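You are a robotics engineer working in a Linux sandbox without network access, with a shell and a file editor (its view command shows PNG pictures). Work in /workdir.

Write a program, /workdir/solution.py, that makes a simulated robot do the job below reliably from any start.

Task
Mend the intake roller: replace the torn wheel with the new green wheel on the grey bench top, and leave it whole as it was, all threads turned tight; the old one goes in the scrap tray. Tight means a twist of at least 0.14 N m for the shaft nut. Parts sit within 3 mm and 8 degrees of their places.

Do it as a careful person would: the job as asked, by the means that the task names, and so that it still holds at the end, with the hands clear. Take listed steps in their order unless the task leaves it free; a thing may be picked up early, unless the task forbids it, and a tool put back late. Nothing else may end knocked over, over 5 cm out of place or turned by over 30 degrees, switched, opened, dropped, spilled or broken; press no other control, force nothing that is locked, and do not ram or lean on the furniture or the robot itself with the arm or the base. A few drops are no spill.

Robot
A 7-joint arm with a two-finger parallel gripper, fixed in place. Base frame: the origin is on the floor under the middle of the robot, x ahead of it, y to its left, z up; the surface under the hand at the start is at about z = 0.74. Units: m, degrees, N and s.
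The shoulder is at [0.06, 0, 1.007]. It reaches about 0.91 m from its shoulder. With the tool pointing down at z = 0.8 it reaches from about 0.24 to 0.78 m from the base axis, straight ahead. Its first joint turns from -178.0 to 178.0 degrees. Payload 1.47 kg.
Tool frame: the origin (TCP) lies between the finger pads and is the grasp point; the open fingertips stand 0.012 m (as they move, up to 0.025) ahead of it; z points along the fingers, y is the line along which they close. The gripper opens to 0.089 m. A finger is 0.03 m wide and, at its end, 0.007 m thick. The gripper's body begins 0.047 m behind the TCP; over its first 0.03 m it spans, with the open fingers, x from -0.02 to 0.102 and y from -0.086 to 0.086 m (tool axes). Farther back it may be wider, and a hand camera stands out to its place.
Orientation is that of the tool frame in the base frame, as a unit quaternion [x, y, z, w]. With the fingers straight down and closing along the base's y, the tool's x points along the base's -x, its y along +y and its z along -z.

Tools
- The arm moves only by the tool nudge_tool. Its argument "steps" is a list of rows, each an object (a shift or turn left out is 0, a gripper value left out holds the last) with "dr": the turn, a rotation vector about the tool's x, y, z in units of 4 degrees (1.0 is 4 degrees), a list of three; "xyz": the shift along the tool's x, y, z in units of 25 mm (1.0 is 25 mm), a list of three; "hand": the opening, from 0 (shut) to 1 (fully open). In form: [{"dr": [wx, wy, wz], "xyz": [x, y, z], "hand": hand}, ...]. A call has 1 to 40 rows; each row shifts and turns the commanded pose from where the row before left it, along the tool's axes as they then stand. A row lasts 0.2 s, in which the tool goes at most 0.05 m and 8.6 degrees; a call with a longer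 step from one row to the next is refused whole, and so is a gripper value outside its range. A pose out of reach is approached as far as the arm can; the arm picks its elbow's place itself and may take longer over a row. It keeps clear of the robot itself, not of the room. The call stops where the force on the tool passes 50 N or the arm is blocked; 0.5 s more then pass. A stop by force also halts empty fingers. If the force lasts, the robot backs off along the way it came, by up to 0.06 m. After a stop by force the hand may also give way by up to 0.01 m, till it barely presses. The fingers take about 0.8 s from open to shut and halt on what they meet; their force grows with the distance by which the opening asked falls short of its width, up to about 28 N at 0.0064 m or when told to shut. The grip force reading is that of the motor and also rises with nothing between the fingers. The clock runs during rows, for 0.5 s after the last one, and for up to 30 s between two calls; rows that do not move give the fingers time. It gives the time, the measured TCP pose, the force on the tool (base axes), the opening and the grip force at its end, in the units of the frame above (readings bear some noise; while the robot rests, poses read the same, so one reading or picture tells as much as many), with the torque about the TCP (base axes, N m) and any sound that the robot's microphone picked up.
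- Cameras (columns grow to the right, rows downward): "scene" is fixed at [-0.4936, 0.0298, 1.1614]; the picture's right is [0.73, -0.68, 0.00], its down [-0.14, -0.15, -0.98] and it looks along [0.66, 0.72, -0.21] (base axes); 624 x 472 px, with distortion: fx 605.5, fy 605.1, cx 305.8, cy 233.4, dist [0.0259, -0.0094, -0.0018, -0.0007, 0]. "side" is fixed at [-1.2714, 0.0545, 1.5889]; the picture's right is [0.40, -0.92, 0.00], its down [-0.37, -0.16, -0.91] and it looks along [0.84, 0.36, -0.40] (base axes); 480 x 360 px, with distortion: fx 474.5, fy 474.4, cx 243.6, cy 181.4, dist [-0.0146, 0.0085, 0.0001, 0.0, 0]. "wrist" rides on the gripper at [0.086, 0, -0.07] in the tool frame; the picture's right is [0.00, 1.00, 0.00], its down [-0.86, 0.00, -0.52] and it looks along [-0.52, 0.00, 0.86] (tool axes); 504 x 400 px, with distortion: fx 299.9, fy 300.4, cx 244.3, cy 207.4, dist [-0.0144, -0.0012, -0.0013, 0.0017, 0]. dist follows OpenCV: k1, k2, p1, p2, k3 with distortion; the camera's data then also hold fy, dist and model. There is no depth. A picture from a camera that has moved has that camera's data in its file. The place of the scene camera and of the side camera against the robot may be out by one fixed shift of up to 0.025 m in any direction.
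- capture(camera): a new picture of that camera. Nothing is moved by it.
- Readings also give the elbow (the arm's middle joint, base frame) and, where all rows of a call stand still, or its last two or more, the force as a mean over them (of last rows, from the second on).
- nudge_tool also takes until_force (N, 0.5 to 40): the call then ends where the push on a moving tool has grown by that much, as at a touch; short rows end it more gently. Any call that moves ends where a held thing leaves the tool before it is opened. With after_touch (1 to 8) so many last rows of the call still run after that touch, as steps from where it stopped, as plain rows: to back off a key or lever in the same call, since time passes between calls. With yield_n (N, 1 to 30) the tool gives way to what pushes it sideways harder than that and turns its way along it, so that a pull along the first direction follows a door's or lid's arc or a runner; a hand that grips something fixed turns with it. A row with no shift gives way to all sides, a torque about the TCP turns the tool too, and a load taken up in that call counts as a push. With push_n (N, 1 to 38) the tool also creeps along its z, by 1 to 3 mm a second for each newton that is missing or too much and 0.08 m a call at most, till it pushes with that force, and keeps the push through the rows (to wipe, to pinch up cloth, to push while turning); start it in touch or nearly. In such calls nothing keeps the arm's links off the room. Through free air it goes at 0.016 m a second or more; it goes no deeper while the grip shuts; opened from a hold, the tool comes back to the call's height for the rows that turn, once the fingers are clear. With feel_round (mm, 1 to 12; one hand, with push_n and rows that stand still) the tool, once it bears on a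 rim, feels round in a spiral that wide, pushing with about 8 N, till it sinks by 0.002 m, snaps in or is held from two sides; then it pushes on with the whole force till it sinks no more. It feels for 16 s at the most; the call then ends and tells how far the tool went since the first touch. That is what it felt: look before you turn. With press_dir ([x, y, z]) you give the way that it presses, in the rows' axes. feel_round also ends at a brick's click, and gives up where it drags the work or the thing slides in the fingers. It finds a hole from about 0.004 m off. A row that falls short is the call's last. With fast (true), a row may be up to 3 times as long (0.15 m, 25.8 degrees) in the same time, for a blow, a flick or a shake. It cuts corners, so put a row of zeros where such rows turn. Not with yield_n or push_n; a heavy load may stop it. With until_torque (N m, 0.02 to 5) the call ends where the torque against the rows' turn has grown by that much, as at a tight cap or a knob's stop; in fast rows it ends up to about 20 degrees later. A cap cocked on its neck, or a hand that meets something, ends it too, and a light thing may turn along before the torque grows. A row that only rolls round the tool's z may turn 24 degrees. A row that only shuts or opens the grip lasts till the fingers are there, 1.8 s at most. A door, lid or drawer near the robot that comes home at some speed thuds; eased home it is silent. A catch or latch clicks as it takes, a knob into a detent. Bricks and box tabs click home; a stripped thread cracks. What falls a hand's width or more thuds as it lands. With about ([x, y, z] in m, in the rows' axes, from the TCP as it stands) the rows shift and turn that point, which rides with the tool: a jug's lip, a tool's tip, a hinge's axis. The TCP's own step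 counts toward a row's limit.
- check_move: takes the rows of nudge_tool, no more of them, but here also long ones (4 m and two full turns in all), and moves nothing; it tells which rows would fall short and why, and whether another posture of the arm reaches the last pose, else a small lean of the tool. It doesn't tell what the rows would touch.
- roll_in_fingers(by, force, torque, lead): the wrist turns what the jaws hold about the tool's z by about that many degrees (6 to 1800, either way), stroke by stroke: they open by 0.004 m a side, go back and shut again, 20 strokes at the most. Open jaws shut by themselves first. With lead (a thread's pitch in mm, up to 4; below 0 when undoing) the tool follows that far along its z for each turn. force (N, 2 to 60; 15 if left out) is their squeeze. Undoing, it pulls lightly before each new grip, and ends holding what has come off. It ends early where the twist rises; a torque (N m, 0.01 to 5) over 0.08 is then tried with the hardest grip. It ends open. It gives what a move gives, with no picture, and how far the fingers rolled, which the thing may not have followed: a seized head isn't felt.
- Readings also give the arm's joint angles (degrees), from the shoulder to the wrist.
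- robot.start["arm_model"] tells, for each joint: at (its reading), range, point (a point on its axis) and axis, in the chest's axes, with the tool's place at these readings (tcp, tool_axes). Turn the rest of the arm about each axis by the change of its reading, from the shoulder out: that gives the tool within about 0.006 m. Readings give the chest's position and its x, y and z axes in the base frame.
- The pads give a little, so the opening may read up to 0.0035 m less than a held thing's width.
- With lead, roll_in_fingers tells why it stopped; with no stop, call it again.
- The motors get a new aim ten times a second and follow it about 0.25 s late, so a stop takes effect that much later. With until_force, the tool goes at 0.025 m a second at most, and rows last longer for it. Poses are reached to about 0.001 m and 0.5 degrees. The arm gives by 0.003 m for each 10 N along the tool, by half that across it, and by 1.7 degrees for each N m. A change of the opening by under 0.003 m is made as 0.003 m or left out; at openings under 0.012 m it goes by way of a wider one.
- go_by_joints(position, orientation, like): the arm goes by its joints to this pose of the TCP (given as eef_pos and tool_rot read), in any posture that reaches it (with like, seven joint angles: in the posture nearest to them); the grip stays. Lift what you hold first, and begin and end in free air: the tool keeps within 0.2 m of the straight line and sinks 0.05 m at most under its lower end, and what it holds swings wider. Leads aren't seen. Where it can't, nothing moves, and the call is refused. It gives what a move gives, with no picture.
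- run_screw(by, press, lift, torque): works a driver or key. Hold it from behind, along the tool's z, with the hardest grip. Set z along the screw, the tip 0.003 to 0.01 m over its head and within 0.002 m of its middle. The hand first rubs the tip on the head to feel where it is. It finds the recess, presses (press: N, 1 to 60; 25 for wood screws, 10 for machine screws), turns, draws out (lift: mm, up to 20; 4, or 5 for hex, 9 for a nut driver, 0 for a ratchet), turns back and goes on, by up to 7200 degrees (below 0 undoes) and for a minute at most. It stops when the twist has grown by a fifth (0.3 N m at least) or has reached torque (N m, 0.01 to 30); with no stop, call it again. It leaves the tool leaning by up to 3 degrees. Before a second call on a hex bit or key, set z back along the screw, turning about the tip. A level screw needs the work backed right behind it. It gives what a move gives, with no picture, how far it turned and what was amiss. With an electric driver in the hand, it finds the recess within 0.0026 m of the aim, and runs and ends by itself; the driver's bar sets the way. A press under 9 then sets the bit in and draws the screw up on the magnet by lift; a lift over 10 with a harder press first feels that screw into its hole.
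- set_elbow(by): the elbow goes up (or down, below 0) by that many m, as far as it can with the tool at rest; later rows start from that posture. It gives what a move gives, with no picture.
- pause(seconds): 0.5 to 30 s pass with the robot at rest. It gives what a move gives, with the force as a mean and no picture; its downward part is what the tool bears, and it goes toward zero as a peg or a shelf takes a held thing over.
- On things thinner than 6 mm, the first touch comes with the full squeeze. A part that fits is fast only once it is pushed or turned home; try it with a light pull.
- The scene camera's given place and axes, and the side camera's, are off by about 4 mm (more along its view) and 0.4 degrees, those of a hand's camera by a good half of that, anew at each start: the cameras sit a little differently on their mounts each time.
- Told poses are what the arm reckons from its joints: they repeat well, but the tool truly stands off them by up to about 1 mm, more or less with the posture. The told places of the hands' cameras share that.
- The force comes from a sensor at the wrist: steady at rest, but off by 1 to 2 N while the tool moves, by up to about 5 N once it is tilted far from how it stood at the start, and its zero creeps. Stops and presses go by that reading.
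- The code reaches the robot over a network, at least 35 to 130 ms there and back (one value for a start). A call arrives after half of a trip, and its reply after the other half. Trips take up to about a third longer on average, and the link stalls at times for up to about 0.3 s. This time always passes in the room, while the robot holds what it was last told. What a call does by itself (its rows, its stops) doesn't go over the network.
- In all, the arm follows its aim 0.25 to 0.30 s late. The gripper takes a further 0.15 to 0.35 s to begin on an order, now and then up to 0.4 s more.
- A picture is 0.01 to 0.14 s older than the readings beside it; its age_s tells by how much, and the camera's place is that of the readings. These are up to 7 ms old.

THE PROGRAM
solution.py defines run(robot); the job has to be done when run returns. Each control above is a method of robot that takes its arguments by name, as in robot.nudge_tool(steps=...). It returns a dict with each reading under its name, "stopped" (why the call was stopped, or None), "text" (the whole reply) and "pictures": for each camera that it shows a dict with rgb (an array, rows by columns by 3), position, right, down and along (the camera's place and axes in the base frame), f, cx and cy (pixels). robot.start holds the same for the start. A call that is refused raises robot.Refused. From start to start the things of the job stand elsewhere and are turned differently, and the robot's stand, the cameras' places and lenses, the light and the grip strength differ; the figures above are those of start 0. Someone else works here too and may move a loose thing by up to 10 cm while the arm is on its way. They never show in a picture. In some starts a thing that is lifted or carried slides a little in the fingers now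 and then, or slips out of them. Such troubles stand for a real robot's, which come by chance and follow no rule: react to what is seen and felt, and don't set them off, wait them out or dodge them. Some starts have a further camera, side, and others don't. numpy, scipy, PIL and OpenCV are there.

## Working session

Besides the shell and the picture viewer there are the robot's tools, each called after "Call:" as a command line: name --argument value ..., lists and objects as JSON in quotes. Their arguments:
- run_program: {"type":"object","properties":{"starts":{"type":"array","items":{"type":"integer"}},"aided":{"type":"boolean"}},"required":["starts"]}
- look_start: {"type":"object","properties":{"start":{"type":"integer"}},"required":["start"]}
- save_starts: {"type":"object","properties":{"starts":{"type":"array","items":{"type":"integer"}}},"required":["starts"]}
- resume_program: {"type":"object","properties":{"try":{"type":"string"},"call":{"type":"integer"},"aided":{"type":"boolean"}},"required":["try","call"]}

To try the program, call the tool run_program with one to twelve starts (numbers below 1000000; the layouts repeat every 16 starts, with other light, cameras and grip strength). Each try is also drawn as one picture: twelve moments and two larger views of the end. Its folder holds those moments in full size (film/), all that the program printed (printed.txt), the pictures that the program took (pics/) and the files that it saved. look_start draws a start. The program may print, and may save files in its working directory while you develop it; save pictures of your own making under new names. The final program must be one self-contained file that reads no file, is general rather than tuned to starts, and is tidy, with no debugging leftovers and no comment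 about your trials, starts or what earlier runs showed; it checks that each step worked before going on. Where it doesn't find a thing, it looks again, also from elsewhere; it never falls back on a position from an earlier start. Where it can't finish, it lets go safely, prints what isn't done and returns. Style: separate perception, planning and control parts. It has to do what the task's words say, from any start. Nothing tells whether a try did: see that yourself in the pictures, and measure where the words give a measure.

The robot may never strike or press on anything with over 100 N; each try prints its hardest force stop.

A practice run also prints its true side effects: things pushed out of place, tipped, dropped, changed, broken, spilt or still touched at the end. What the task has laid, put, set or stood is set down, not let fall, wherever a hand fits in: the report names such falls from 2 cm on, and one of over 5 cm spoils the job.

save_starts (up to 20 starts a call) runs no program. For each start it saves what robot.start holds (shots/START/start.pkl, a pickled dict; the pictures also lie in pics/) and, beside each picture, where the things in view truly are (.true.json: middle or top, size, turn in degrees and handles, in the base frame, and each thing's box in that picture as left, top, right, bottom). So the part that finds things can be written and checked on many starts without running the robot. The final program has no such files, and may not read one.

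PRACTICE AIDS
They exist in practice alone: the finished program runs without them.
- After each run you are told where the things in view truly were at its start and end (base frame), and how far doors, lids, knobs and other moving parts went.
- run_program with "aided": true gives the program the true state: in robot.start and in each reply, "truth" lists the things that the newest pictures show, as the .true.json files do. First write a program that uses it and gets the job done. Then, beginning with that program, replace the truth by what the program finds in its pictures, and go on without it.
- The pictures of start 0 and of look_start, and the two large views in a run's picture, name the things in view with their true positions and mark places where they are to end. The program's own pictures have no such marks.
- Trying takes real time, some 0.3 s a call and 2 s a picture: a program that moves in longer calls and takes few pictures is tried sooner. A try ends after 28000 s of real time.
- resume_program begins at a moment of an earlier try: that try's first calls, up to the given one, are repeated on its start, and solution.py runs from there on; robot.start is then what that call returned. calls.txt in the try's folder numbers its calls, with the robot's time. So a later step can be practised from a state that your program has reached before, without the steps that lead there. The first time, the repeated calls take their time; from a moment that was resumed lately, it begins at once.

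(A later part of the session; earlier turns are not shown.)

```bash
cd /workdir && cat src/d_plan.py src/e_arm.py
```

```text
# ======================================================================
# Planning
# ======================================================================

WORK_TILT = 31.0    # so leant, the hand lets the shaft pass before its palm, and its camera looks straight down
TILTS = (-30, -15, 0, 10, 20, WORK_TILT, 45, 60)    # close to the bench; from end to end they make a quarter turn
TRAVEL = 0.23       # TCP above the bench: a held part clears the whole roller
OVERVIEW = 0.41
HOVER = 0.05        # above a grasp: the fingertips clear all that lies loose
TIP_GAP = 0.0025    # between the fingertips and what a part rests on
SIDE_GAP = 0.008    # between each open pad and a part that is to be taken
FREE_GAP = 0.004    # and one that has been let go


def tool_axes(azimuth, tilt):
    """The fingers point down and by `tilt` toward the azimuth, and close along a level line."""
    return turn(UP * azimuth) @ turn(-Y * tilt) @ np.diag([1.0, -1.0, -1.0])


def hand_angles(pose):
    """A tool pose's azimuth, counted from its bearing, and its tilt."""
    return wrap(azimuth_of(pose.R[:, 1]) + 90 - bearing(pose.p)), np.degrees(np.arctan2(pose.R[2, 0], -pose.R[2, 2]))


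def reach_in_hand(pose):
    """By how much the arm could stretch farther than this pose needs."""
    flange = pose.p - WRIST_BACK * pose.axis - SHOULDER
    along = flange @ pose.axis
    return 0.649 - np.hypot(along, np.linalg.norm(flange - along * pose.axis) - WRIST_ASIDE)


def viewpoint(target, z, short=0.04):
    """A pose at height z from which the camera looks down on a place, with the TCP so far short of it."""
    azimuth = np.clip(bearing(target), -150, 102)
    distance = span(target, SHOULDER)
    for radius in np.arange(max(distance - short, np.clip(distance - 0.05, 0.33, 0.42)), 0.0, -0.01):
        pose = Pose(at_height(SHOULDER + radius * heading(azimuth), z), tool_axes(azimuth, WORK_TILT))
        if reach_in_hand(pose) > 0.01:
            return pose
    return pose


def search_route(around):
    """Places and heights from which to look for a thing that was last near this place."""
    ahead, aside = heading(bearing(around)), heading(bearing(around) + 90)
    near = [(around + 0.12 * step, TRAVEL) for step in (-ahead, aside, ahead, -aside)]
    return near + [(SHOULDER + 0.62 * heading(bearing(around) + step), OVERVIEW) for step in (0, -25, 25, -50, 50)]


def side_views(body):
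    """Poses from which the camera sees a part aslant, each with a cost: best from close by, and with an end in view."""
    def cost(height, azimuth):
        return 60 * height + body.is_on_side * abs(wrap(azimuth - azimuth_of(body.pose.axis) - 45, 90)) / 30

    return [(Pose(body.foot + UP * height + 0.6 * (height - 0.09) * heading(azimuth), tool_axes(azimuth, 0)),
             cost(height, azimuth))
            for height in (0.09, 0.14, TRAVEL) for azimuth in bearing(body.middle) + np.arange(-120, 121, 15)]


def arc(start, goal):
    """Poses on the way round the robot from one pose to another, such that the wrist does not wind up."""
    first, last = (np.array([bearing(pose.p), *hand_angles(pose), span(pose.p, SHOULDER), pose.p[2]])
                   for pose in (start, goal))
    count = 1 + int(np.abs(last - first)[:2].max() / 30)
    return [Pose(at_height(SHOULDER + radius * heading(azimuth), z), tool_axes(azimuth + aside, tilt))
            for azimuth, aside, tilt, radius, z in np.linspace(first, last, count + 1)[1:-1]] + [goal]


def resting_tilt(held):
    """For a body in the tool frame: the hand's tilt for setting it down, and the quarter turns it then lacks."""
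    axis, middle = held.pose.axis, (TILTS[0] + TILTS[-1]) / 2
    if abs(axis[1]) > 0.7:
        return middle, 2
    upright = wrap(np.degrees(np.arctan2(axis[0], -axis[2])) - middle, 360 if held.shape in (WHEEL, NUT) else 180)
    lacking = max(int(np.ceil((abs(upright) - 50) / 90)), 0)
    return middle + upright - 90 * lacking * np.sign(upright), lacking


def finger_depth(width, tilt):
    """How far the fingers' lowest corner is below the TCP."""
    return HALF_FINGER * np.sin(np.radians(abs(tilt))) + finger_reach(width) * np.cos(np.radians(tilt))


def grasp_pose(body, azimuth, tilt, gap=TIP_GAP):
    """The tool's pose for holding a resting part, with as much of it on the pads as will go.

    If the part is to be set down a quarter turn on, the fingertips reach just past its future underside.
    """
    axes = tool_axes(azimuth, tilt)
    sin, cos = np.sin(np.radians(abs(tilt))), np.cos(np.radians(tilt))
    if abs(resting_tilt(Body(body.shape, Pose(body.pose.p, axes.T @ body.pose.R)))[0] - tilt) > 45:
        past_corner = 2 * HALF_FINGER * cos - body.width_along(heading(azimuth)) / 2 - 0.002
    else:
        past_corner = min(0.94 * body.shape.height * (cos ** 2 - 0.5) / max(sin * cos, 1e-3), HALF_FINGER * cos)
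    width = body.width_along(axes[:, 1])
    ahead = np.sign(tilt) * (finger_reach(width) * sin - HALF_FINGER * cos + past_corner)
    return Pose(body.foot + UP * (finger_depth(width, tilt) + gap) - ahead * heading(azimuth), axes)


def placing_pose(held, place, azimuth):
    """The tool's pose that has a held part resting on a place, with the hand toward the azimuth."""
    pose = Pose(np.zeros(3), tool_axes(azimuth, resting_tilt(held)[0]))
    return pose.shifted(place - Body(held.shape, pose @ held.pose).foot)


def landing_pose(held, place, azimuth):
    """As placing_pose, but no lower than where the fingertips meet the floor."""
    pose = placing_pose(held, place, azimuth)
    return pose.at_height(max(pose.p[2], place[2] + finger_depth(held.width_along(Y), resting_tilt(held)[0])))


def threading_pose(in_hand, base, height):
    """The tool's pose that has a held part on the shaft's line, its hexagon matching the shaft's."""
    poses = [Pose.upright(base.p + UP * height, base.yaw + 60 * k) @ in_hand.inverse() for k in range(6)]
    return min(poses, key=lambda pose: abs(hand_angles(pose)[0]))


def obstacle_points(bodies, bench):
    """Points on the bodies' outlines, and straight below them down to the bench."""
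    tops = []
    for body in bodies:
        points = body.shape.points[~body.shape.mantle | (not body.is_flat)]
        scales = {PLATE: (1, 0.85, 0.7), TRAY: (1, 0.95)}.get(body.shape, (1,))
        tops += [body.pose.outward(points * [scale, scale, 1]) for scale in scales]
    columns = (np.concatenate(tops)[:, None] - UP * np.arange(0, 0.2, 0.01)[:, None]).reshape(-1, 3)
    columns = columns[columns[:, 2] > bench + 0.003]
    return columns[np.unique(np.round(columns / 0.003), axis=0, return_index=True)[1]]


def forearm_points(pose):
    """Points along the forearm from the wrist up, as low as it may lie."""
    back = -heading(bearing(pose.p))
    aside = back - (back @ pose.axis) * pose.axis
    wrist = pose.p - WRIST_BACK * pose.axis + WRIST_ASIDE * aside / np.linalg.norm(aside)
    return np.linspace(wrist, wrist + 0.15 * back + 0.06 * UP, 5)


def clearance(pose, opening, obstacles, enough=0.015):
    """The least distance between the hand or the forearm and the obstacles, up to what is enough."""
    points = pose.inward(obstacles[span(obstacles, pose.p) < 0.28])
    points = points[(np.abs(points[:, :2]) < 0.11 + enough).all(axis=1)]
    gaps = [np.linalg.norm(np.maximum(np.maximum(low - points, points - high), 0), axis=1).min(initial=enough)
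            for low, high in (*finger_boxes(opening), *HAND_BOXES)]
    return min(*gaps, cdist(forearm_points(pose), obstacles).min() - WRIST_RADIUS)


def ranked_poses(options, opening, obstacles, bench):
    """Of (pose, cost) options those that are free and in reach from travel height down, the best first."""
    rated = []
    for pose, cost in options:
        spare = min(reach_in_hand(pose), reach_in_hand(pose.at_height(bench + TRAVEL)))
        room = clearance(pose, opening, obstacles) if spare > 0.002 else 0.0
        if room > 0.002:
            rated.append((cost + (hand_angles(pose)[0] / 90) ** 2 + 0.015 / room + 0.005 / spare, pose))
    return [pose for _, pose in sorted(rated, key=lambda entry: entry[0])]


def shunning(options, failures):
    """The same (pose, cost) options, with those that are much like a failed pose made dearer."""
    def are_alike(first, second):
        return span(first.p, second.p) < 0.02 and np.linalg.norm(turn_of(first.R.T @ second.R)) < 25

    return [(pose, cost + 2 * sum(are_alike(pose, failure) for failure in failures)) for pose, cost in options]


def grasp_options(body, azimuths, offsets):
    """Ways to take a resting part, each with a cost for the further grips that it takes to mount it."""
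    wanted_tilt = 0 if body.shape is NUT else WORK_TILT
    options = []
    for azimuth, tilt, gap, offset in itertools.product(azimuths, TILTS, (TIP_GAP, TIP_GAP + PLATE.height), offsets):
        pose = grasp_pose(body, azimuth, tilt, gap).shifted(offset * heading(azimuth))
        later_tilt, lacking = resting_tilt(Body(body.shape, pose.inverse() @ body.pose))
        amiss = abs(later_tilt - wanted_tilt)
        if offset * tilt == 0:
            options.append((pose, 10 * lacking + 2.5 * (amiss > 3 or gap > TIP_GAP) + amiss / 60
                            + 200 * gap + 1000 * abs(offset)))
    return options


def grasp_plans(body):
    """Sets of grasp options from the roomiest down, each with the width between the pads and the gap beside it."""
    if abs(body.pose.axis[2]) > 0.95:
        grips = [(bearing(body.middle) + np.arange(-130, 131, 10), body.shape.width)]
    else:
        grips = [(azimuth_of(body.pose.axis) + np.array([0, 180]), body.shape.width)]
    if body.is_on_side:
        grips.append((azimuth_of(body.pose.axis) + np.array([-90, 90]), body.shape.height))
    for azimuths, width in grips:
        yield grasp_options(body, azimuths, [0]), width, SIDE_GAP
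    for azimuths, width in grips:
        yield grasp_options(body, azimuths, [0, -0.005, 0.005, -0.01, 0.01]), width, FREE_GAP / 2


def parking_places(shape, bench_map, base, bodies):
    """Places on bare bench for a part, the best first: near the roller and well away from a look-alike."""
    radius, from_roller = span(bench_map.places, SHOULDER), span(bench_map.places, base.p)
    room = bench_map.room()
    cost = from_roller + 2 * np.maximum(0.09 - room, 0) + np.maximum(radius - span(base.p, SHOULDER) + 0.04, 0)
    cost += np.maximum(0.52 - radius, 0)
    backdrop = base.p - 0.12 * heading(bearing(base.p))
    cost += 2 * np.maximum(0.10 - span(bench_map.places, backdrop), 0)
    good = (room > 0.04) & (radius > 0.40) & (radius < 0.67) & (from_roller > 0.125)
    for body in bodies:
        gap = span(bench_map.places, body.middle) - body.shape.radius
        good &= gap > 0.055
        cost += np.maximum((0.18 if body.shape is shape else 0.075) - gap, 0)
    places = []
    for place in bench_map.places[good][np.argsort(cost[good])]:
        if len(places) < 40 and bearing(place) < 102 and all(span(place, other) > 0.03 for other in places):
            places.append(place)
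    return places


def leaves_room_to_turn(place, obstacles, bench):
    """Tell whether the hand can lean from end to end at a place, as it must to turn a part over."""
    options = [(Pose(place + UP * 0.025, tool_axes(bearing(place), tilt)), 0) for tilt in (TILTS[0] - 3, TILTS[-1])]
    return len(ranked_poses(options, FULL_OPENING, obstacles, bench)) == len(options)


# ======================================================================
# Control
# ======================================================================

class Setback(Exception):
    """A step did not go as it should; it can be tried again."""
    weight = 1


class NotInSight(Setback):
    """A whole search has been in vain."""
    weight = 6


class Arm:
    """Moves the tool to poses in the base frame and works the gripper."""
    SHIFT_UNIT, TURN_UNIT, MOST_ROWS = 0.025, 4.0, 40
    UNFOLDED = (0, 0, 110, 0, 45, 0)    # the joints after the first
    SQUEEZE = 0.012     # asked of the fingers beyond a part's width: their full force

    def __init__(self, robot):
        self.robot = robot
        self.readings = robot.start
        self.aim = self.pose
        self.safe_level = NOMINAL_BENCH + TRAVEL
        self.load = None    # the width of the held part

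    @property
    def pose(self):
        return Pose(np.array(self.readings["eef_pos"]), Rotation.from_quat(self.readings["tool_rot"]).as_matrix())

    @property
    def opening(self):
        return self.readings["opening"]

    @property
    def joints(self):
        return list(self.readings["joint angles"])

    @property
    def twist(self):
        """The torque against turning clockwise, as seen from above."""
        return self.readings["ft_torque"][2]

    def _row(self, shift, rotation):
        return {"xyz": (shift / self.SHIFT_UNIT).tolist(), "dr": (rotation / self.TURN_UNIT).tolist()}

    def _rows(self, goals, stride, sweep):
        rows = []
        for start, goal in zip([self.aim, *goals], goals):
            shift, rotation = goal.p - start.p, turn_of(start.R.T @ goal.R)
            count = 1 + int(max(np.linalg.norm(shift) / stride, np.linalg.norm(rotation) / sweep))
            rows += [self._row(shift @ start.R @ turn(rotation * k / count) / count, rotation / count)
                     for k in range(count)]
        return rows

    def _complaint(self):
        """Why the last move did not go as it was asked, or None."""
        if "leant on" in self.readings["text"]:
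            return "touched something"
        return self.readings["stopped"] or ("fell short" if "out of reach" in self.readings["text"] else None)

    def _send(self, rows, goal, **limits):
        """Run rows that lead to the goal; tells whether one of the limits ended them early."""
        for first in range(0, len(rows), self.MOST_ROWS):
            self.readings = self.robot.nudge_tool(steps=rows[first:first + self.MOST_ROWS], **limits)
            reason = self._complaint()
            if reason:
                self.rest()
                self.relax()
                self._check_load()
                if not (limits and "asked" in reason):
                    raise Setback(f"the arm {reason}")
                return True
        self.aim = goal
        self._check_load()
        return False

    def _check_load(self):
        if self.load is not None and self.opening < self.load - 0.005:
            self.load = None
            raise Setback("the part has left the fingers")

    def _go_by_joints(self, goal, like):
        self.readings = self.robot.go_by_joints(position=goal.p.tolist(), like=like,
                                                orientation=Rotation.from_matrix(goal.R).as_quat().tolist())
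        self.aim = self.pose if self.readings["stopped"] else goal

    def relax(self):
        """Aim at where the tool is, so that it pushes on nothing."""
        self._go_by_joints(self.pose, self.joints)

    def rest(self, seconds=0.5):
        self.readings = self.robot.pause(seconds=seconds)

    def _legs(self, goal):
        """The way to a pose: straight up to the safe level, across, and straight down."""
        start, end = (pose.at_height(max(pose.p[2], self.safe_level)) for pose in (self.aim, goal))
        if span(start.p, end.p) < 0.004 and np.linalg.norm(turn_of(start.R.T @ end.R)) < 4:
            return [[goal]]
        return ([[start]] * int(start.p[2] > self.aim.p[2] + 0.003) + [arc(start, end)]
                + [[goal]] * int(end.p[2] > goal.p[2]))

    def reaches(self, goal):
        goals = list(itertools.chain(*self._legs(goal)))
        return "would fall short" not in self.robot.check_move(steps=self._rows(goals, 0.1, 45))

    def _pose_at(self, angles):
        """The tool's pose at these joint angles."""
        model = self.robot.start["arm_model"]
        pose = Pose(np.array(model["tcp"]), Rotation.from_matrix(np.transpose(model["tool_axes"])).as_matrix())
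        for angle, at, axis, point in reversed(list(zip(angles, model["at"], model["axis"], model["point"]))):
            pose = pose.turned(turn(np.array(axis) * (angle - at)), np.array(point))
        return Pose(np.array(self.readings["chest position"]), np.transpose(self.readings["chest axes"])) @ pose

    def unfold(self, goal):
        """Go to a pose in free air, into the posture with the elbow up and the wrist unwound."""
        self._go_by_joints(goal, [float(bearing(goal.p)), *self.UNFOLDED])

    def untwist(self):
        """Rise and unfold, a little at a time, if the forearm has rolled over; tells whether it had."""
        twisted = abs(self.joints[4]) > 80
        if twisted:
            self.move(self.aim.at_height(max(self.aim.p[2], self.safe_level + 0.05)))
            for angles in np.linspace(self.joints, [bearing(self.aim.p), *self.UNFOLDED], 8)[1:]:
                pose = self._pose_at(angles)
                self._go_by_joints(pose.at_height(max(pose.p[2], self.safe_level + 0.05)), angles.tolist())
        return twisted

    def raise_elbow(self):
        if abs(self.joints[2]) > 20:
            self.readings = self.robot.set_elbow(by=0.1)

    def move(self, *goals, stride=0.03):
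        self._send(self._rows(goals, stride, 7), goals[-1])

    def travel(self, goal):
        for leg in self._legs(goal):
            self.move(*leg)

    def feel(self, goal, force, stride=0.004):
        """Move gently toward the goal; tells whether something pushed back by that force."""
        return self._send(self._rows([goal], stride, 2), goal, until_force=force)

    def press(self, force, rows, **manner):
        """Push straight down with that force while the rows run, then take the push off."""
        self.readings = self.robot.nudge_tool(steps=rows, push_n=force, press_dir=(-UP @ self.aim.R).tolist(), **manner)
        self.relax()
        self._check_load()

    def seek_hole(self, force):
        """Feel round with the held part till it sinks, and push it as far as it will go."""
        self.press(force, [{}] * 2, feel_round=2.5)

    def wiggle(self, force, about):
        """Push the held part on while twisting it to and fro about a point given in the tool frame."""
        rows = [self._row(0 * UP, 1.5 * way * UP @ self.aim.R) for way in np.repeat([1, -1, -1, 1] * 2, 3)]
        self.press(force, rows, about=about.tolist(), yield_n=2)

    def settle(self, goal, point=np.zeros(3), within=0.0008):
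        """Take out what the arm falls short of a pose, for a point given in the tool frame."""
        for _ in range(3):
            error = goal.outward(point) - self.pose.outward(point)
            if np.linalg.norm(error * [1, 1, 0.5]) < within:
                break
            self.aim = goal.shifted(-0.8 * error)
            self.move(goal)

    def roll(self, angle, pitch=0.0, sweep=20, **limits):
        """Turn about the tool's z, following a thread of that pitch; tells whether a limit ended it."""
        count = 1 + int(abs(angle) / sweep)
        shift = UP * pitch * angle / 360
        return self._send([self._row(shift / count, UP * angle / count)] * count,
                          self.aim @ Pose(shift, turn(UP * angle)), **limits)

    def open(self, opening):
        self.load = None
        self._send([{"hand": min(opening / FULL_OPENING, 1.0)}], self.aim)

    def back_off(self):
        """Lift the hand gently to the safe level; what does not come along is let go."""
        for attempt in range(4):
            if self.load is None or attempt > 1:
                self.open(self.opening + FREE_GAP)
            if self.aim.p[2] > self.safe_level - 0.005 or not self.feel(self.aim.at_height(self.safe_level), 12, 0.005):
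                self.untwist()
                return
        raise Setback("the hand is caught")

    def grip(self, width):
        """Close on a part of that width; tells whether it is between the pads."""
        self.open(width - self.SQUEEZE)
        if self.opening > width + 0.002 or self.readings["finger_force"] < 10:
            self.rest()
        self.load = width if abs(self.opening - width) < 0.004 else None
        return self.load is not None
```

```bash
cd /workdir && cat src/f_scout.py; 
```

```text
class Scout:
    """Takes the wrist camera to where it can see, and keeps track of the things of the job."""

    def __init__(self, arm):
        self.arm = arm
        self.mount = arm.pose.inverse() @ told_camera(arm.robot.start["pictures"]["wrist"])
        self.base = self.map = self.torn = None
        self.things = {}        # name: the body as last known
        self.missing = set()    # names of those that are no longer there
        self.fallen = set()     # and of those that have slipped from the fingers
        self.doubted = []       # places where a find was not borne out
        self.held = None        # the held part's name
        self.in_hand = None     # and its body in the tool frame

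    @property
    def bench(self):
        return self.base.p[2]

    def bodies(self, without=None):
        """The roller's frame and the things whose places are known."""
        self.follow_hand()
        return [Body(shape, self.base) for shape in (PLATE, BOSS, SHAFT, STUD)] + [
            body for name, body in self.things.items() if name != without and name not in self.missing]

    def obstacles(self, without):
        return np.concatenate([obstacle_points(self.bodies(without), self.bench), self.map.clutter(self.bodies())])

    def free_pose(self, options, opening, name):
        """The best of some (pose, cost) options at which the hand touches nothing but that thing, or None."""
        options = [option for option in options if self.map.is_clear_of_walls(option[0])]
        poses = ranked_poses(options, opening, self.obstacles(name), self.bench)
        return next(filter(self.arm.reaches, poses[:40]), None)

    def on_shaft(self, name):
        return span(self.things[name].middle, self.base.p) < 0.01

    def attach(self, name, body):
        self.held, self.in_hand = name, Body(body.shape, self.arm.pose.inverse() @ body.pose)
        self.follow_hand()

    def follow_hand(self):
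        """Bring the held part's place up to date; it is missing once it has left the fingers."""
        if self.held:
            self.things[self.held] = Body(self.in_hand.shape, self.arm.pose @ self.in_hand.pose)
            if self.arm.load is None:
                self.missing.add(self.held)
                self.fallen.add(self.held)
                self.held = None

    def look(self):
        self.arm.rest()
        picture = Picture(self.arm.robot.capture(camera="wrist")["pictures"]["wrist"])
        return View(picture, self.arm.pose @ self.mount, self.arm.pose, self.arm.opening)

    def survey(self, place, height=TRAVEL, short=0.1):
        """Look down on a place, from as near as is safe, and enter what is seen in the map."""
        obstacles = self.obstacles(self.held)
        for target in np.linspace(place, self.base.p, 20):
            pose = viewpoint(target, self.bench + height, short)
            if self.map.is_clear_of_walls(pose) and clearance(pose, self.arm.opening, obstacles) > 0.005:
                break
        self.arm.travel(pose)
        if self.arm.untwist():
            self.arm.travel(pose)
        self.arm.raise_elbow()
        view = self.look()
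        self.map.update(view, self.bodies())
        return view

    def spot(self):
        """A view from above that shows the roller, and the roller's rough pose."""
        sightings = (spot_roller(View(Picture(data), told_camera(data)), NOMINAL_BENCH)
                     for data in self.arm.robot.start["pictures"].values())
        sweep = (SHOULDER + 0.62 * heading(azimuth) for azimuth in range(90, -121, -30))
        for place in itertools.chain((base.p for base in sightings if base), sweep):
            self.arm.unfold(viewpoint(place, NOMINAL_BENCH + OVERVIEW, 0.1))
            view = self.look()
            base = spot_roller(view, NOMINAL_BENCH)
            if base:
                return view, base
        raise NotInSight("it is not in sight")

    def measure_roller(self):
        """Find the roller, measure it and the camera's mount from several sides, and see which wheel is torn."""
        overview, base = self.spot()
        base, self.mount = fit_roller_and_mount([overview], base, self.mount, (4, 3, 2))
        self.arm.travel(viewpoint(base.p, NOMINAL_BENCH + TRAVEL, 0.0))
        views = [self.look()]
        base, self.mount = fit_roller_and_mount([overview, *views], base, self.mount, (8, 5, 3, 2))
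        for aside in (90, 0, -90):
            self.arm.travel(Pose(at_height(base.p, self.arm.safe_level), tool_axes(bearing(base.p) + aside, 0)))
            views.append(self.look())
        base, self.mount = fit_roller_and_mount(views, base, self.mount, (12, 8, 5, 3, 2, 1.5) * 2)
        views, bodies = [view.remounted(self.mount) for view in views], roller_bodies(base)
        if min(support(view, body, bodies) for view in views for body in (bodies[0], bodies[-1])) < SURE:
            self.arm.travel(overview.tool)
            raise Setback("its pictures do not agree")
        self.torn = min((index for index, shape in enumerate(STACK) if shape is WHEEL),
                        key=lambda index: greenness(views, base, index))
        self.things = {name: stack_body(base, index, TORN_WHEEL if index == self.torn else None)
                       for index, name in enumerate(NAMES)}
        self.base, self.map = base, BenchMap(base.p)
        self.arm.safe_level = self.bench + TRAVEL

    def take_stock(self):
        """Map the bench round the roller, and find the scrap tray and the new wheel."""
        views = [self.survey(self.base.p + aside * heading(bearing(self.base.p) + 90), OVERVIEW, 0.12)
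                 for aside in (0.15, -0.2)]
        for name, shape in (("tray", TRAY), ("new wheel", WHEEL)):
            self.search(name, shape, self.base.p, views[::-1])
        self.map.note_fixtures(self.bodies(), views)

    def find(self, name):
        """Look where a thing was last, and search for it if it is not there."""
        last = self.things[name]
        if name not in self.missing and self.on_shaft(name):
            return last
        if name in self.missing and span(last.middle, self.base.p) < 0.08 and self.find_on_shaft(name):
            return self.things[name]
        view = self.survey(last.middle)
        if name in self.missing or not self.confirm(name, view):
            self.search(name, last.shape, last.middle, [view])
        return self.things[name]

    def note(self, name, body, score, least=SURE):
        """Enter a fit of a thing, or that it is missing; tells whether the fit is believed."""
        if score < least or sum(np.linalg.norm(body.middle - place) < 0.01 for place in self.doubted) > 1:
            self.missing.add(name)
            return False
        self.things[name] = body
        self.missing.discard(name)
        return True

    def doubt(self, name):
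        self.missing.add(name)
        self.doubted.append(self.things[name].middle)

    def confirm(self, name, view):
        """Tell whether a view shows a thing at about its known pose, and note what it shows."""
        return self.note(name, *locate_resting([view], turned_ways(self.things[name]), 0.008, self.bodies(name)))

    def study(self, name, find):
        """Look at a find from above and, if it is a part, from the side; tells whether it is borne out."""
        def fit(views, body):
            return locate_any_way(views, body.shape, body.foot, max(0.008, 0.4 * body.shape.radius), self.bodies(name))

        above = self.survey(find.middle)
        if self.note(name, *fit([above], find)) and find.shape.is_round:
            self.arm.open(find.shape.width + 2 * SIDE_GAP)
            pose = self.free_pose(side_views(self.things[name]), self.arm.opening, None)
            if pose:
                self.arm.travel(pose)
                self.note(name, *fit([above, self.look()], self.things[name]), least=1.25 * SURE)
        return name not in self.missing

    def find_on_shaft(self, name):
        """Tell whether a part is on the shaft, above those known to be there, and note where."""
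        self.arm.open(WHEEL.width)
        self.arm.travel(Pose(self.base.p + UP * (TRAVEL + 0.02), tool_axes(bearing(self.base.p), 0)))
        below = sum(self.on_shaft(other) for other in set(self.things) - self.missing - {name})
        return self.note(name, *locate_on_shaft(self.look(), self.things[name].shape, self.base, SEATS[below],
                                                self.bodies(name)))

    def review(self, view):
        """Check the loose parts that a view should show in full: a falling part may have knocked them away."""
        for name, body in self.things.items():
            if body.shape.is_round and name not in self.missing and name != self.held and not self.on_shaft(name):
                if view.shows(body.pose.outward(body.shape.points), self.bodies(name)).mean() > 0.9:
                    self.confirm(name, view)

    def search(self, name, shape, around, views):
        """Go through these views and then ever more round a place, till a closer look bears out a find."""
        self.missing.add(name)
        for view in itertools.chain(views, (self.survey(*stop) for stop in search_route(around))):
            self.review(view)
            finds = find_loose(view, shape, self.map, self.bodies())
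            finds.sort(key=lambda find: 0.3 * span(find[0].middle, around) - find[1])
            if any(self.study(name, body) for body, _ in finds):
                return
        self.doubted.clear()
        raise NotInSight(f"the {name} is not in sight")
```

```bash
cd /workdir && cat src/g_job.py; cat dev/wrap.py; cat dev/L.sh dev/V.sh
```

```text
# ======================================================================
# The job
# ======================================================================

class Handler:
    """Takes parts, carries them and sets them down."""

    def __init__(self, robot):
        self.arm = Arm(robot)
        self.scout = Scout(self.arm)
        self.failed_grasps = []

    def holds(self, name):
        self.scout.follow_hand()
        return self.scout.held == name

    def load_height(self):
        """Of the held part's foot above the bench."""
        return self.arm.pose.outward(self.scout.in_hand.pose.p)[2] - self.scout.bench

    def lower(self, goal):
        """Feel straight down to a pose; tells whether it was reached. One stop alone may be the sensor's noise."""
        return any(not self.arm.feel(goal, 5) or self.arm.pose.p[2] < goal.p[2] + 0.002 for _ in range(2))

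    def land(self, goal):
        """Lower the held part till it bears on something; tells whether that was at about the goal's height."""
        if self.lower(goal.shifted(UP * 0.006)):
            for _ in range(2):
                if self.arm.pose.p[2] > goal.p[2] + 0.001:
                    self.arm.feel(goal.shifted(-UP * 0.025), 3.5, 0.0012)
        return abs(self.arm.pose.p[2] - goal.p[2]) < 0.018

    def close_on(self, name, grasp, width):
        """Go down round a part with the open hand and grip it; the pads centre it and set it square to them."""
        body = self.scout.things[name]
        self.scout.fallen.discard(name)
        reached = self.lower(grasp.shifted(UP * 0.001))
        if reached:
            self.arm.settle(grasp)
        if not reached or not self.arm.grip(width):
            self.scout.doubt(name)
            raise Setback(f"the fingers did not close on the {name}")
        closing, axis = self.arm.pose.R[:, 1], body.pose.axis
        square = axis - (axis @ closing) * closing if width == body.shape.width else (axis @ closing) * closing
        self.scout.attach(name, body.moved(-self.arm.pose.inward(body.middle)[1] * closing,
                                           turn_of(swing(axis, square / np.linalg.norm(square)))))

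    def release(self, name, body):
        """Let go of a part that now rests as this body, and draw the hand up."""
        self.scout.held = None
        self.scout.things[name] = body
        self.arm.open(self.arm.opening + 2 * FREE_GAP)
        self.arm.move(self.arm.aim.shifted(UP * HOVER), stride=0.01)

    def inspect(self, view):
        """Measure how the held part sits in the fingers; tells whether the view showed it clearly."""
        self.scout.follow_hand()
        if not self.scout.held:
            raise Setback("the part has left the fingers")
        body, score = locate_held(view, self.scout.things[self.scout.held])
        if score > SURE:
            self.scout.attach(self.scout.held, body)
        return score > SURE

    def plan_grasp(self, name):
        """The pose for taking a loose part, the width between the pads and the gap beside it; or None."""
        for options, width, gap in grasp_plans(self.scout.things[name]):
            grasp = self.scout.free_pose(shunning(options, self.failed_grasps), width + 2 * gap, name)
            if grasp:
                return grasp, width, gap
        return None

    def pick_up(self, name):
        body, plan = self.scout.things[name], self.plan_grasp(name)
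        if not plan:
            self.scout.missing.add(name)
            raise Setback(f"the hand cannot get at the {name}")
        grasp, width, gap = plan
        self.failed_grasps.append(grasp)
        self.arm.open(width + 2 * gap)
        self.arm.travel(grasp.shifted(UP * HOVER))
        seen = self.scout.confirm(name, self.scout.look())
        if not seen or abs(self.scout.things[name].pose.axis @ body.pose.axis) < 0.96:
            raise Setback(f"the {name} is no longer as it was")
        grasp = grasp.shifted(self.scout.things[name].middle - body.middle)
        self.arm.settle(grasp.shifted(UP * HOVER), within=0.002)
        self.close_on(name, grasp, width)
        self.failed_grasps.clear()
        self.arm.move(self.arm.aim.shifted(UP * HOVER), stride=0.01)

    def set_down(self, name, places):
        """Set the held part on the first of these places that the hand can get at; tells whether there was one."""
        opening = self.arm.opening + 2 * FREE_GAP
        for place in places:
            planned = self.scout.free_pose([(landing_pose(self.scout.in_hand, place, bearing(place) + aside), 0)
                                            for aside in range(-130, 131, 5)], opening, name)
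            if planned:
                break
        else:
            return False
        self.arm.travel(planned.shifted(UP * HOVER))
        view = self.scout.look()
        self.inspect(view)
        pose = landing_pose(self.scout.in_hand, place, azimuth_of(planned.R[:, 1]) + 90)
        if angle_between(pose.axis, planned.axis) > 8 and not self.scout.free_pose([(pose, 0)], opening, name):
            raise Setback(f"the {name} sits otherwise in the fingers")
        tray = self.scout.things["tray"]
        if is_over(place, tray) and not (self.scout.confirm("tray", view)
                                         and span(self.scout.things["tray"].middle, tray.middle) < 0.006):
            raise Setback("the tray is no longer where it was")
        self.arm.move(pose.shifted(UP * HOVER))
        if not self.land(pose):
            raise Setback(f"the {name} did not come to rest where it should")
        self.release(name, Body(self.scout.in_hand.shape, pose @ self.scout.in_hand.pose).resting_on(place))
        if not self.scout.confirm(name, self.scout.look()):
            raise Setback(f"the {name} is not seen where it was set down")
        return True

    def free_places(self, name):
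        """Places for a part on bench that has just been looked at."""
        def places():
            return parking_places(self.scout.things[name].shape, self.scout.map, self.scout.base,
                                  self.scout.bodies(name))

        self.scout.survey((places() or [self.scout.base.p])[0])
        return places()

    def park(self, name, places):
        if not self.set_down(name, places):
            raise Setback(f"there is no room for the {name}")

    def regrip(self, name):
        """Stand the held part on free bench, as near upright as it will go, so that the step takes it anew."""
        places, obstacles = self.free_places(name), self.scout.obstacles(name)
        self.park(name, sorted(places, key=lambda place: not leaves_room_to_turn(place, obstacles, self.scout.bench)))
        raise Setback(f"the {name} needs a new grip")

    def sits_at(self, tilt, within):
        """Tell whether the held part is upright when the hand has about this tilt."""
        upright_at, lacking = resting_tilt(self.scout.in_hand)
        return not lacking and abs(upright_at - tilt) < within

    def recover(self):
        """After a setback: note where a part was lost, if one was, and get the hand clear."""
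        self.scout.follow_hand()
        self.arm.back_off()

    def let_go(self):
        """Lower whatever is still held till it rests on something, open, and lift the hand."""
        if self.arm.load is not None:
            self.lower(self.arm.aim.at_height(self.scout.bench))
            self.arm.open(self.arm.opening + 2 * FREE_GAP)
        self.arm.back_off()


class Mender(Handler):
    """The steps of the repair. Each can be begun anew from whatever state a setback has left."""
    STROKE = 250.0      # of the wrist on the nut, between two grips
    TIGHT = 0.22        # N m; the task asks for 0.14 at least

    def steps(self):
        """The steps in their order, each as (description, action)."""
        yield "find the roller", self.scout.measure_roller
        yield "find the scrap tray and the new wheel", self.scout.take_stock
        torn = self.scout.torn
        for name in reversed(NAMES[torn + 1:]):
            yield f"take off the {name}", partial(self.remove, name)
        yield "lay the torn wheel in the scrap tray", partial(self.scrap, NAMES[torn])
        for index, name in enumerate(["new wheel", *NAMES[torn + 1:-1]], torn):
            yield f"put on the {name}", partial(self.fit, name, index)
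        yield "screw the nut on tight", self.fasten
        yield "see that the torn wheel is still in the tray", partial(self.scrap, NAMES[torn])
        yield "see that the roller is whole", self.check_roller

    def take(self, name):
        """Get hold of a part that has just been found."""
        if not self.scout.on_shaft(name):
            self.pick_up(name)
        elif name == "nut":
            self.unscrew()
        else:
            self.draw_off(name)

    def draw_off(self, name):
        body = self.scout.things[name]
        grasp = grasp_pose(body, bearing(body.middle), WORK_TILT)
        self.arm.open(body.shape.width + 2 * SIDE_GAP)
        self.arm.travel(grasp.at_height(self.arm.safe_level))
        self.close_on(name, grasp, body.shape.width)
        clear = self.arm.aim.shifted(UP * (STUD_TOP + 0.004 - self.load_height()))
        if all(self.arm.feel(clear, 12, 0.005) for _ in range(3)):
            raise Setback(f"the {name} binds on the shaft")

    def remove(self, name):
        if not self.holds(name):
            body = self.scout.find(name)
            if not lies_in(body, self.scout.things["tray"]) and body.foot[2] < self.scout.bench + 0.01:
                return
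        places = self.free_places(name)
        if not self.holds(name):
            self.take(name)
        self.park(name, places)

    def scrap(self, name):
        """Lay the torn wheel in the tray; if it has fallen in, lay it anew where the hand can get at it."""
        tray = self.scout.find("tray")
        if not self.holds(name):
            if lies_in(self.scout.find(name), tray) and not (name in self.scout.fallen and self.plan_grasp(name)):
                return
            self.take(name)
        if not self.sits_at(20, 30) or not self.set_down(name, [tray.pose.p + UP * TRAY_FLOOR]):
            self.regrip(name)

    def bring_to_roller(self, name, tilt, within):
        """Carry the held part to the roller and see that it sits in the fingers as it must."""
        if not (self.sits_at(tilt, within) and self.inspect(self.scout.survey(self.scout.base.p, short=0.08))
                and self.sits_at(tilt, within)):
            self.regrip(name)

    def fit(self, name, index):
        if not self.holds(name):
            self.scout.find(name)
            self.take(name)
        self.bring_to_roller(name, WORK_TILT, 17)
        held = self.scout.in_hand
        pose_at = partial(threading_pose, held.pose, self.scout.base)
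        above, seated = pose_at(STUD_TOP + 0.01), pose_at(SEATS[index] + 0.003)
        if clearance(seated, held.shape.width, self.scout.obstacles(name)) < 0.001 or not self.arm.reaches(seated):
            self.regrip(name)
        self.arm.travel(above)
        self.arm.settle(above, held.pose.p, 0.001)
        if not self.lower(pose_at(HEX_TOP + 0.002)) or not self.slide_home(pose_at(HEX_TOP + 0.002), SEATS[index]):
            raise Setback(f"the {name} does not go down the shaft")
        self.release(name, stack_body(self.scout.base, index))

    def slide_home(self, entry, seat):
        """Work the held part from the stud onto the hexagon and down to its seat; tells whether it got there."""
        foot, home = self.scout.in_hand.pose.p, seat + 0.003
        for twist in (0, 5, -5):
            start = entry.turned(turn(UP * twist), self.scout.base.p)
            if twist:
                if self.arm.feel(self.arm.aim.at_height(start.p[2]), 15, 0.005):
                    break
                self.arm.move(start)
            self.arm.settle(start, foot)
            self.arm.seek_hole(8)
            for _ in range(4):
                if home < self.load_height() < HEX_TOP - 0.006:
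                    self.arm.wiggle(8, foot)
            if self.load_height() < home:
                return True
        return False

    def nut_height(self):
        """Of the nut's foot above the bench, as last known."""
        return self.scout.things["nut"].pose.p[2] - self.scout.bench

    def grip_nut(self, height, aside):
        """Grip the nut on the stud, where its foot is at that height, with the wrist rolled to that side."""
        nut = Body(NUT, self.scout.base.shifted(UP * height))
        grasp = grasp_pose(nut, bearing(nut.middle) + aside, 0, TIP_GAP + 0.001)
        at_nut = self.holds("nut")
        self.scout.held = None
        self.scout.things["nut"] = nut
        self.arm.open(NUT.width + 2 * SIDE_GAP)
        if at_nut:
            self.arm.roll(hand_angles(self.arm.aim)[0] - aside)
        else:
            self.arm.travel(grasp.at_height(self.arm.safe_level))
        self.close_on("nut", grasp, NUT.width)

    def nut_is_caught(self):
        """Tell by a light pull whether the held nut is on its thread."""
        start = self.arm.pose.p[2]
        return self.arm.feel(self.arm.aim.shifted(UP * 0.01), 4, 0.0012) and self.arm.pose.p[2] < start + 0.003

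    def unscrew(self):
        height = np.clip(self.nut_height(), SEATS[-1], STUD_TOP)
        while height < STUD_TOP + 0.002:
            self.grip_nut(height, -self.STROKE / 2)
            self.arm.roll(-self.STROKE, THREAD_PITCH)
            height += THREAD_PITCH * self.STROKE / 360
            if height > STUD_TOP - 0.004 and not self.nut_is_caught():
                return
        raise Setback("the nut has not come off its thread")

    def start_nut(self):
        """Set the held nut on the stud and give it its first turn."""
        self.bring_to_roller("nut", 0, 8)
        base, held = self.scout.base, self.scout.in_hand
        above = placing_pose(held, base.p + UP * (STUD_TOP + 0.004), bearing(base.p) + self.STROKE / 2)
        self.arm.travel(above.shifted(UP * 0.01))
        self.lower(above)
        self.arm.settle(above, held.pose.p)
        if not self.arm.feel(above.shifted(-UP * 0.012), 3.5, 0.001):
            raise Setback("the nut did not meet the stud")
        self.arm.seek_hole(5)
        start = self.arm.aim.shifted(-UP * 0.001)
        self.arm.move(*[start.turned(turn(-UP * angle), base.p).shifted(-UP * THREAD_PITCH * angle / 360)
                        for angle in np.linspace(0, self.STROKE, 11)[1:]])
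        if not self.nut_is_caught():
            raise Setback("the nut has not caught its thread")

    def fasten(self):
        caught = False
        if not self.holds("nut"):
            self.scout.find("nut")
            if self.scout.on_shaft("nut"):
                self.grip_nut(self.nut_height(), 0)
                caught = self.nut_is_caught()
            else:
                self.pick_up("nut")
        if not caught:
            self.start_nut()
        height = np.clip(self.load_height(), SEATS[-1], STUD_TOP)
        for _ in range(14):
            self.grip_nut(height, self.STROKE / 2)
            if self.arm.roll(self.STROKE, THREAD_PITCH, until_torque=0.1) and self.tighten(height):
                return self.release("nut", stack_body(self.scout.base, len(STACK) - 1))
            height = max(height - THREAD_PITCH * self.STROKE / 360, SEATS[-1])
        raise Setback("the nut does not come tight")

    def tighten(self, height):
        """Turn the nut on by small steps; tells whether it came tight."""
        self.grip_nut(height, 30)
        tight_steps = 0
        for _ in range(35):
            self.arm.roll(2, sweep=2)
            tight_steps += self.arm.twist >= self.TIGHT
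            if tight_steps == 3:
                return True
        return False

    def check_roller(self):
        """The nut is down on a full stack only if all that is below it sits as it should."""
        if not self.scout.find_on_shaft("nut") or abs(self.nut_height() - SEATS[-1]) > 0.003:
            raise Setback("the nut is not seen in its place")


def persist(description, action, handler, patience):
    """Do a step, beginning it anew after each setback; tells whether it got done."""
    spent = 0
    while spent < patience:
        try:
            if spent:
                handler.recover()
            action()
            return True
        except (Setback, handler.arm.robot.Refused) as setback:
            print(f"Trying to {description}: {setback}.")
            spent += getattr(setback, "weight", 1)
    return False


def run(robot):
    mender = Mender(robot)
    for description, action in mender.steps():
        if not persist(description, action, mender, 24):
            print(f"Not done: {description}, and all that follows it.")
            persist("let go", mender.let_go, mender, 2)
            return
    print("The roller is mended.")


# ---- dev wrapper ----
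import pickle, builtins, traceback, time as _time
np.set_printoptions(precision=1, suppress=True, linewidth=220)
_LOG = open("log.txt", "w", buffering=1)
_S = {"n": 0, "t": 0, "v": 0, "truth": None}
def _log(*a): _LOG.write(" ".join(map(str, a)) + "\n")
def print(*a):
    _log("!!", *a); _S["p"] = _S.get("p", 0) + 1
    if _S["p"] < 15 or not str(a[0]).startswith("Trying"): builtins.print(f"[{_S['n']} v{_S['v']}]", *[(str(x).split(": ", 1)[1] if str(x).startswith("Trying") else str(x)).replace("the ", "") for x in a])
_SHAPES = {v: k for k, v in globals().items() if isinstance(v, Prism)}
def _b(b): return None if b is None else f"{_SHAPES[b.shape]} mid {b.middle*1000} yaw {b.pose.yaw if b.is_flat else azimuth_of(b.pose.axis):.0f} tilt {angle_between(b.pose.axis, UP):.0f}"
def _pk(b): return (_SHAPES[b.shape], b.pose.p, b.pose.R)
_INJ = {"rate": 0.0, "left": 0, "rng": None, "salt": 0, "only": None}
def _inject(robot, name, kw):
    m = _S.get("mender")
    if not _INJ["left"] or name != "nudge_tool" or m is None or m.arm.load is None or "push_n" in kw or "xyz" not in kw["steps"][0]: return None
    if _INJ["rng"] is None: _INJ["rng"] = np.random.default_rng(int(abs(sum(robot.start["pictures"]["wrist"]["position"])) * 1e6 + robot.start["pictures"]["wrist"]["f"] * 100) + _INJ["salt"])
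    if _INJ["only"] and m.scout.held not in _INJ["only"]: return None
    rows = kw["steps"]
    for k, row in enumerate(rows):
        if _INJ["rng"].random() < _INJ["rate"] * np.linalg.norm(row["xyz"]) * 0.025:
            if k:
                r = robot.nudge_tool(**{**kw, "steps": rows[:k]})
                if r["stopped"]: return r
                _S["n"] += 1
            _INJ["left"] -= 1; w = m.arm.load
            robot.nudge_tool(steps=[{**r, "hand": (w + 0.007) / FULL_OPENING} for r in (rows[k:k + 4] if "until_force" not in kw else [{}])]); robot.pause(seconds=0.5)
            r = dict(robot.nudge_tool(steps=[{"hand": (w - Arm.SQUEEZE) / FULL_OPENING}])); _S["n"] += 2
            print("INJECT", m.scout.held, np.array(r["eef_pos"]) * 1000); r["stopped"] = "stopped in row: injected drop"
            return r
_init = Mender.__init__
def _init2(self, robot): _init(self, robot); _S["mender"] = self
Mender.__init__ = _init2
class _Robot:
    def __init__(s, r): s._r = r; s.start = r.start; s.Refused = r.Refused
    def __getattr__(s, name):
        def call(**kw):
            r = _inject(s._r, name, kw) or getattr(s._r, name)(**kw); _S["n"] += 1
            if "eef_pos" in r and name != "pause" and (name != "go_by_joints" or kw["like"][3] == 110):
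                _S["t"] = r["t"]
                P = Pose(np.array(r["eef_pos"]), Rotation.from_quat(r["tool_rot"]).as_matrix())
                extra = {k: v for k, v in r.items() if k not in ("stopped", "text", "t", "eef_pos", "tool_rot", "force", "mean force", "ft_torque", "opening", "finger_force", "joint angles", "elbow", "chest position", "chest axes", "pictures", "truth") and "joints allow" not in k and "stopped in" not in k}
                _log(f"   #{_S['n']} t{r['t']} {name[:5]} n{len(kw.get('steps', []))}", *[f"{k[6:7]}{v}" for k, v in kw.items() if k.startswith("until")], P.p * 1000, np.array(hand_angles(P)), "F", r["force"], "Tz", r["ft_torque"][2], "op", round(r["opening"] * 1000, 1), r["finger_force"], (r["stopped"] or "").replace("the force on the tool changed by as much as was asked", "TOUCH").split(";")[0][11:100], extra or "")
            elif name == "check_move" and "would fall short" in r: _log("   check", r["would fall short"][:150])
            if name == "capture": _S["last"] = r
            return r
        return call
def _trace(cls, names):
    for n in names:
        def make(f, n):
            def g(self, *a, **k):
                _log(">", n, *[x for x in a if isinstance(x, (str, int))]); r = f(self, *a, **k)
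                if isinstance(r, (bool, np.bool_)): _log("<", n, r)
                return r
            return g
        if hasattr(cls, n): setattr(cls, n, make(getattr(cls, n), n))
_trace(Mender, ["remove","scrap","fit","fasten","pick_up","draw_off","set_down","regrip","slide_home","unscrew","start_nut","tighten","check_roller"])
_trace(Arm, ["back_off"])
_trace(Scout, ["find", "search", "study", "find_on_shaft", "measure_roller", "take_stock"])
_look = Scout.look
def _look2(self):
    v = _look(self); _S["v"] += 1; r = _S["last"]
    d = {"pictures": r["pictures"], "state": {k: x for k, x in self.arm.readings.items() if k not in ("pictures", "truth")}, "truth": r.get("truth"), "mount": (self.mount.p, self.mount.R),
         "base": self.base and (self.base.p, self.base.R), "things": {n: _pk(b) for n, b in self.things.items()}, "missing": set(self.missing), "held": self.held, "in_hand": self.in_hand and (self.in_hand.pose.p, self.in_hand.pose.R),
         "map": self.map and tuple(np.packbits(x) for x in (self.map.bare, self.map.taken, self.map.fixtures, self.map.once_bare))}
    pickle.dump(d, open(f"v{_S['v']}.pkl", "wb")); _log(f"  VIEW v{_S['v']}")
    return v
Scout.look = _look2
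def _truth(b):
    T = _S["last"].get("truth")
    if not T or b is None: return ""
    t = min(T, key=lambda t: np.linalg.norm(np.array(t.get("centre", t.get("top"))) - b.middle))
    return f"TRUE {t['name']} d {(b.middle - t.get('centre', t.get('top'))) * 1000} dyaw {wrap(b.pose.yaw - t['yaw'], 60):.1f} tilt {t.get('tilt')}"
def _spy(f):
    def g(view, *a, **k):
        r = f(view, *a, **k)
        if f.__name__ == "locate_held" and r[0] is not None: _log("  held", _b(r[0]), f"s{r[1]:.2f} slid", (r[0].middle - a[0].middle) @ view.tool.R * 1000, turn_of(r[0].pose.R @ a[0].pose.R.T) @ view.tool.R, _truth(r[0]))
        elif f.__name__ == "refit_roller": _log("  refit", (r.p - a[0].p) * 1000)
        else: _log("  "+f.__name__[7:11], _b(r[0]), f"s{r[1]:.2f}", _truth(r[0]))
        return r
    return g
locate_held, locate_any_way, locate_on_shaft = map(_spy, (locate_held, locate_any_way, locate_on_shaft))
_confirm = Scout.confirm
def _confirm2(self, name, view):
    global locate_resting
    keep = locate_resting; locate_resting = _spy(keep)
    try: return _confirm(self, name, view)
    finally: locate_resting = keep
Scout.confirm = _confirm2
_run = run
def run(robot):
    try: _run(_Robot(robot))
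    except Exception: print(traceback.format_exc()[-900:])
# L.sh run from to
awk -v a=$2 -v b=$3 '{ if (match($0,/^   #[0-9]+/)) n=substr($1,2)+0; if (n>=a && n<=b) print }' /workdir/runs/$1/log.txt | sed 's/^   //; s/nudge //; s/{.stopped in.*//; s/  */ /g; s/, / /g' | cut -c1-${4:-170}
# V.sh run from to : only views, fits and setbacks
sh /workdir/dev/L.sh $1 $2 $3 200 | grep -E '^!!|^ (rest|held|any_|on_s)|VIEW' | sed -E 's/ mid / /; s/dyaw [-0-9.]+ //; s/TRUE ([a-z]+) [a-z]+ d/T:\1/; s/\[ /[/g; s/([0-9]{3})\.[0-9]?/\1/g; s/Trying to [^:]*://; s/ tilt / t/g; s/ yaw / y/' | tr '\n' '|' | sed 's/| VIEW /\n/g'; echo
```

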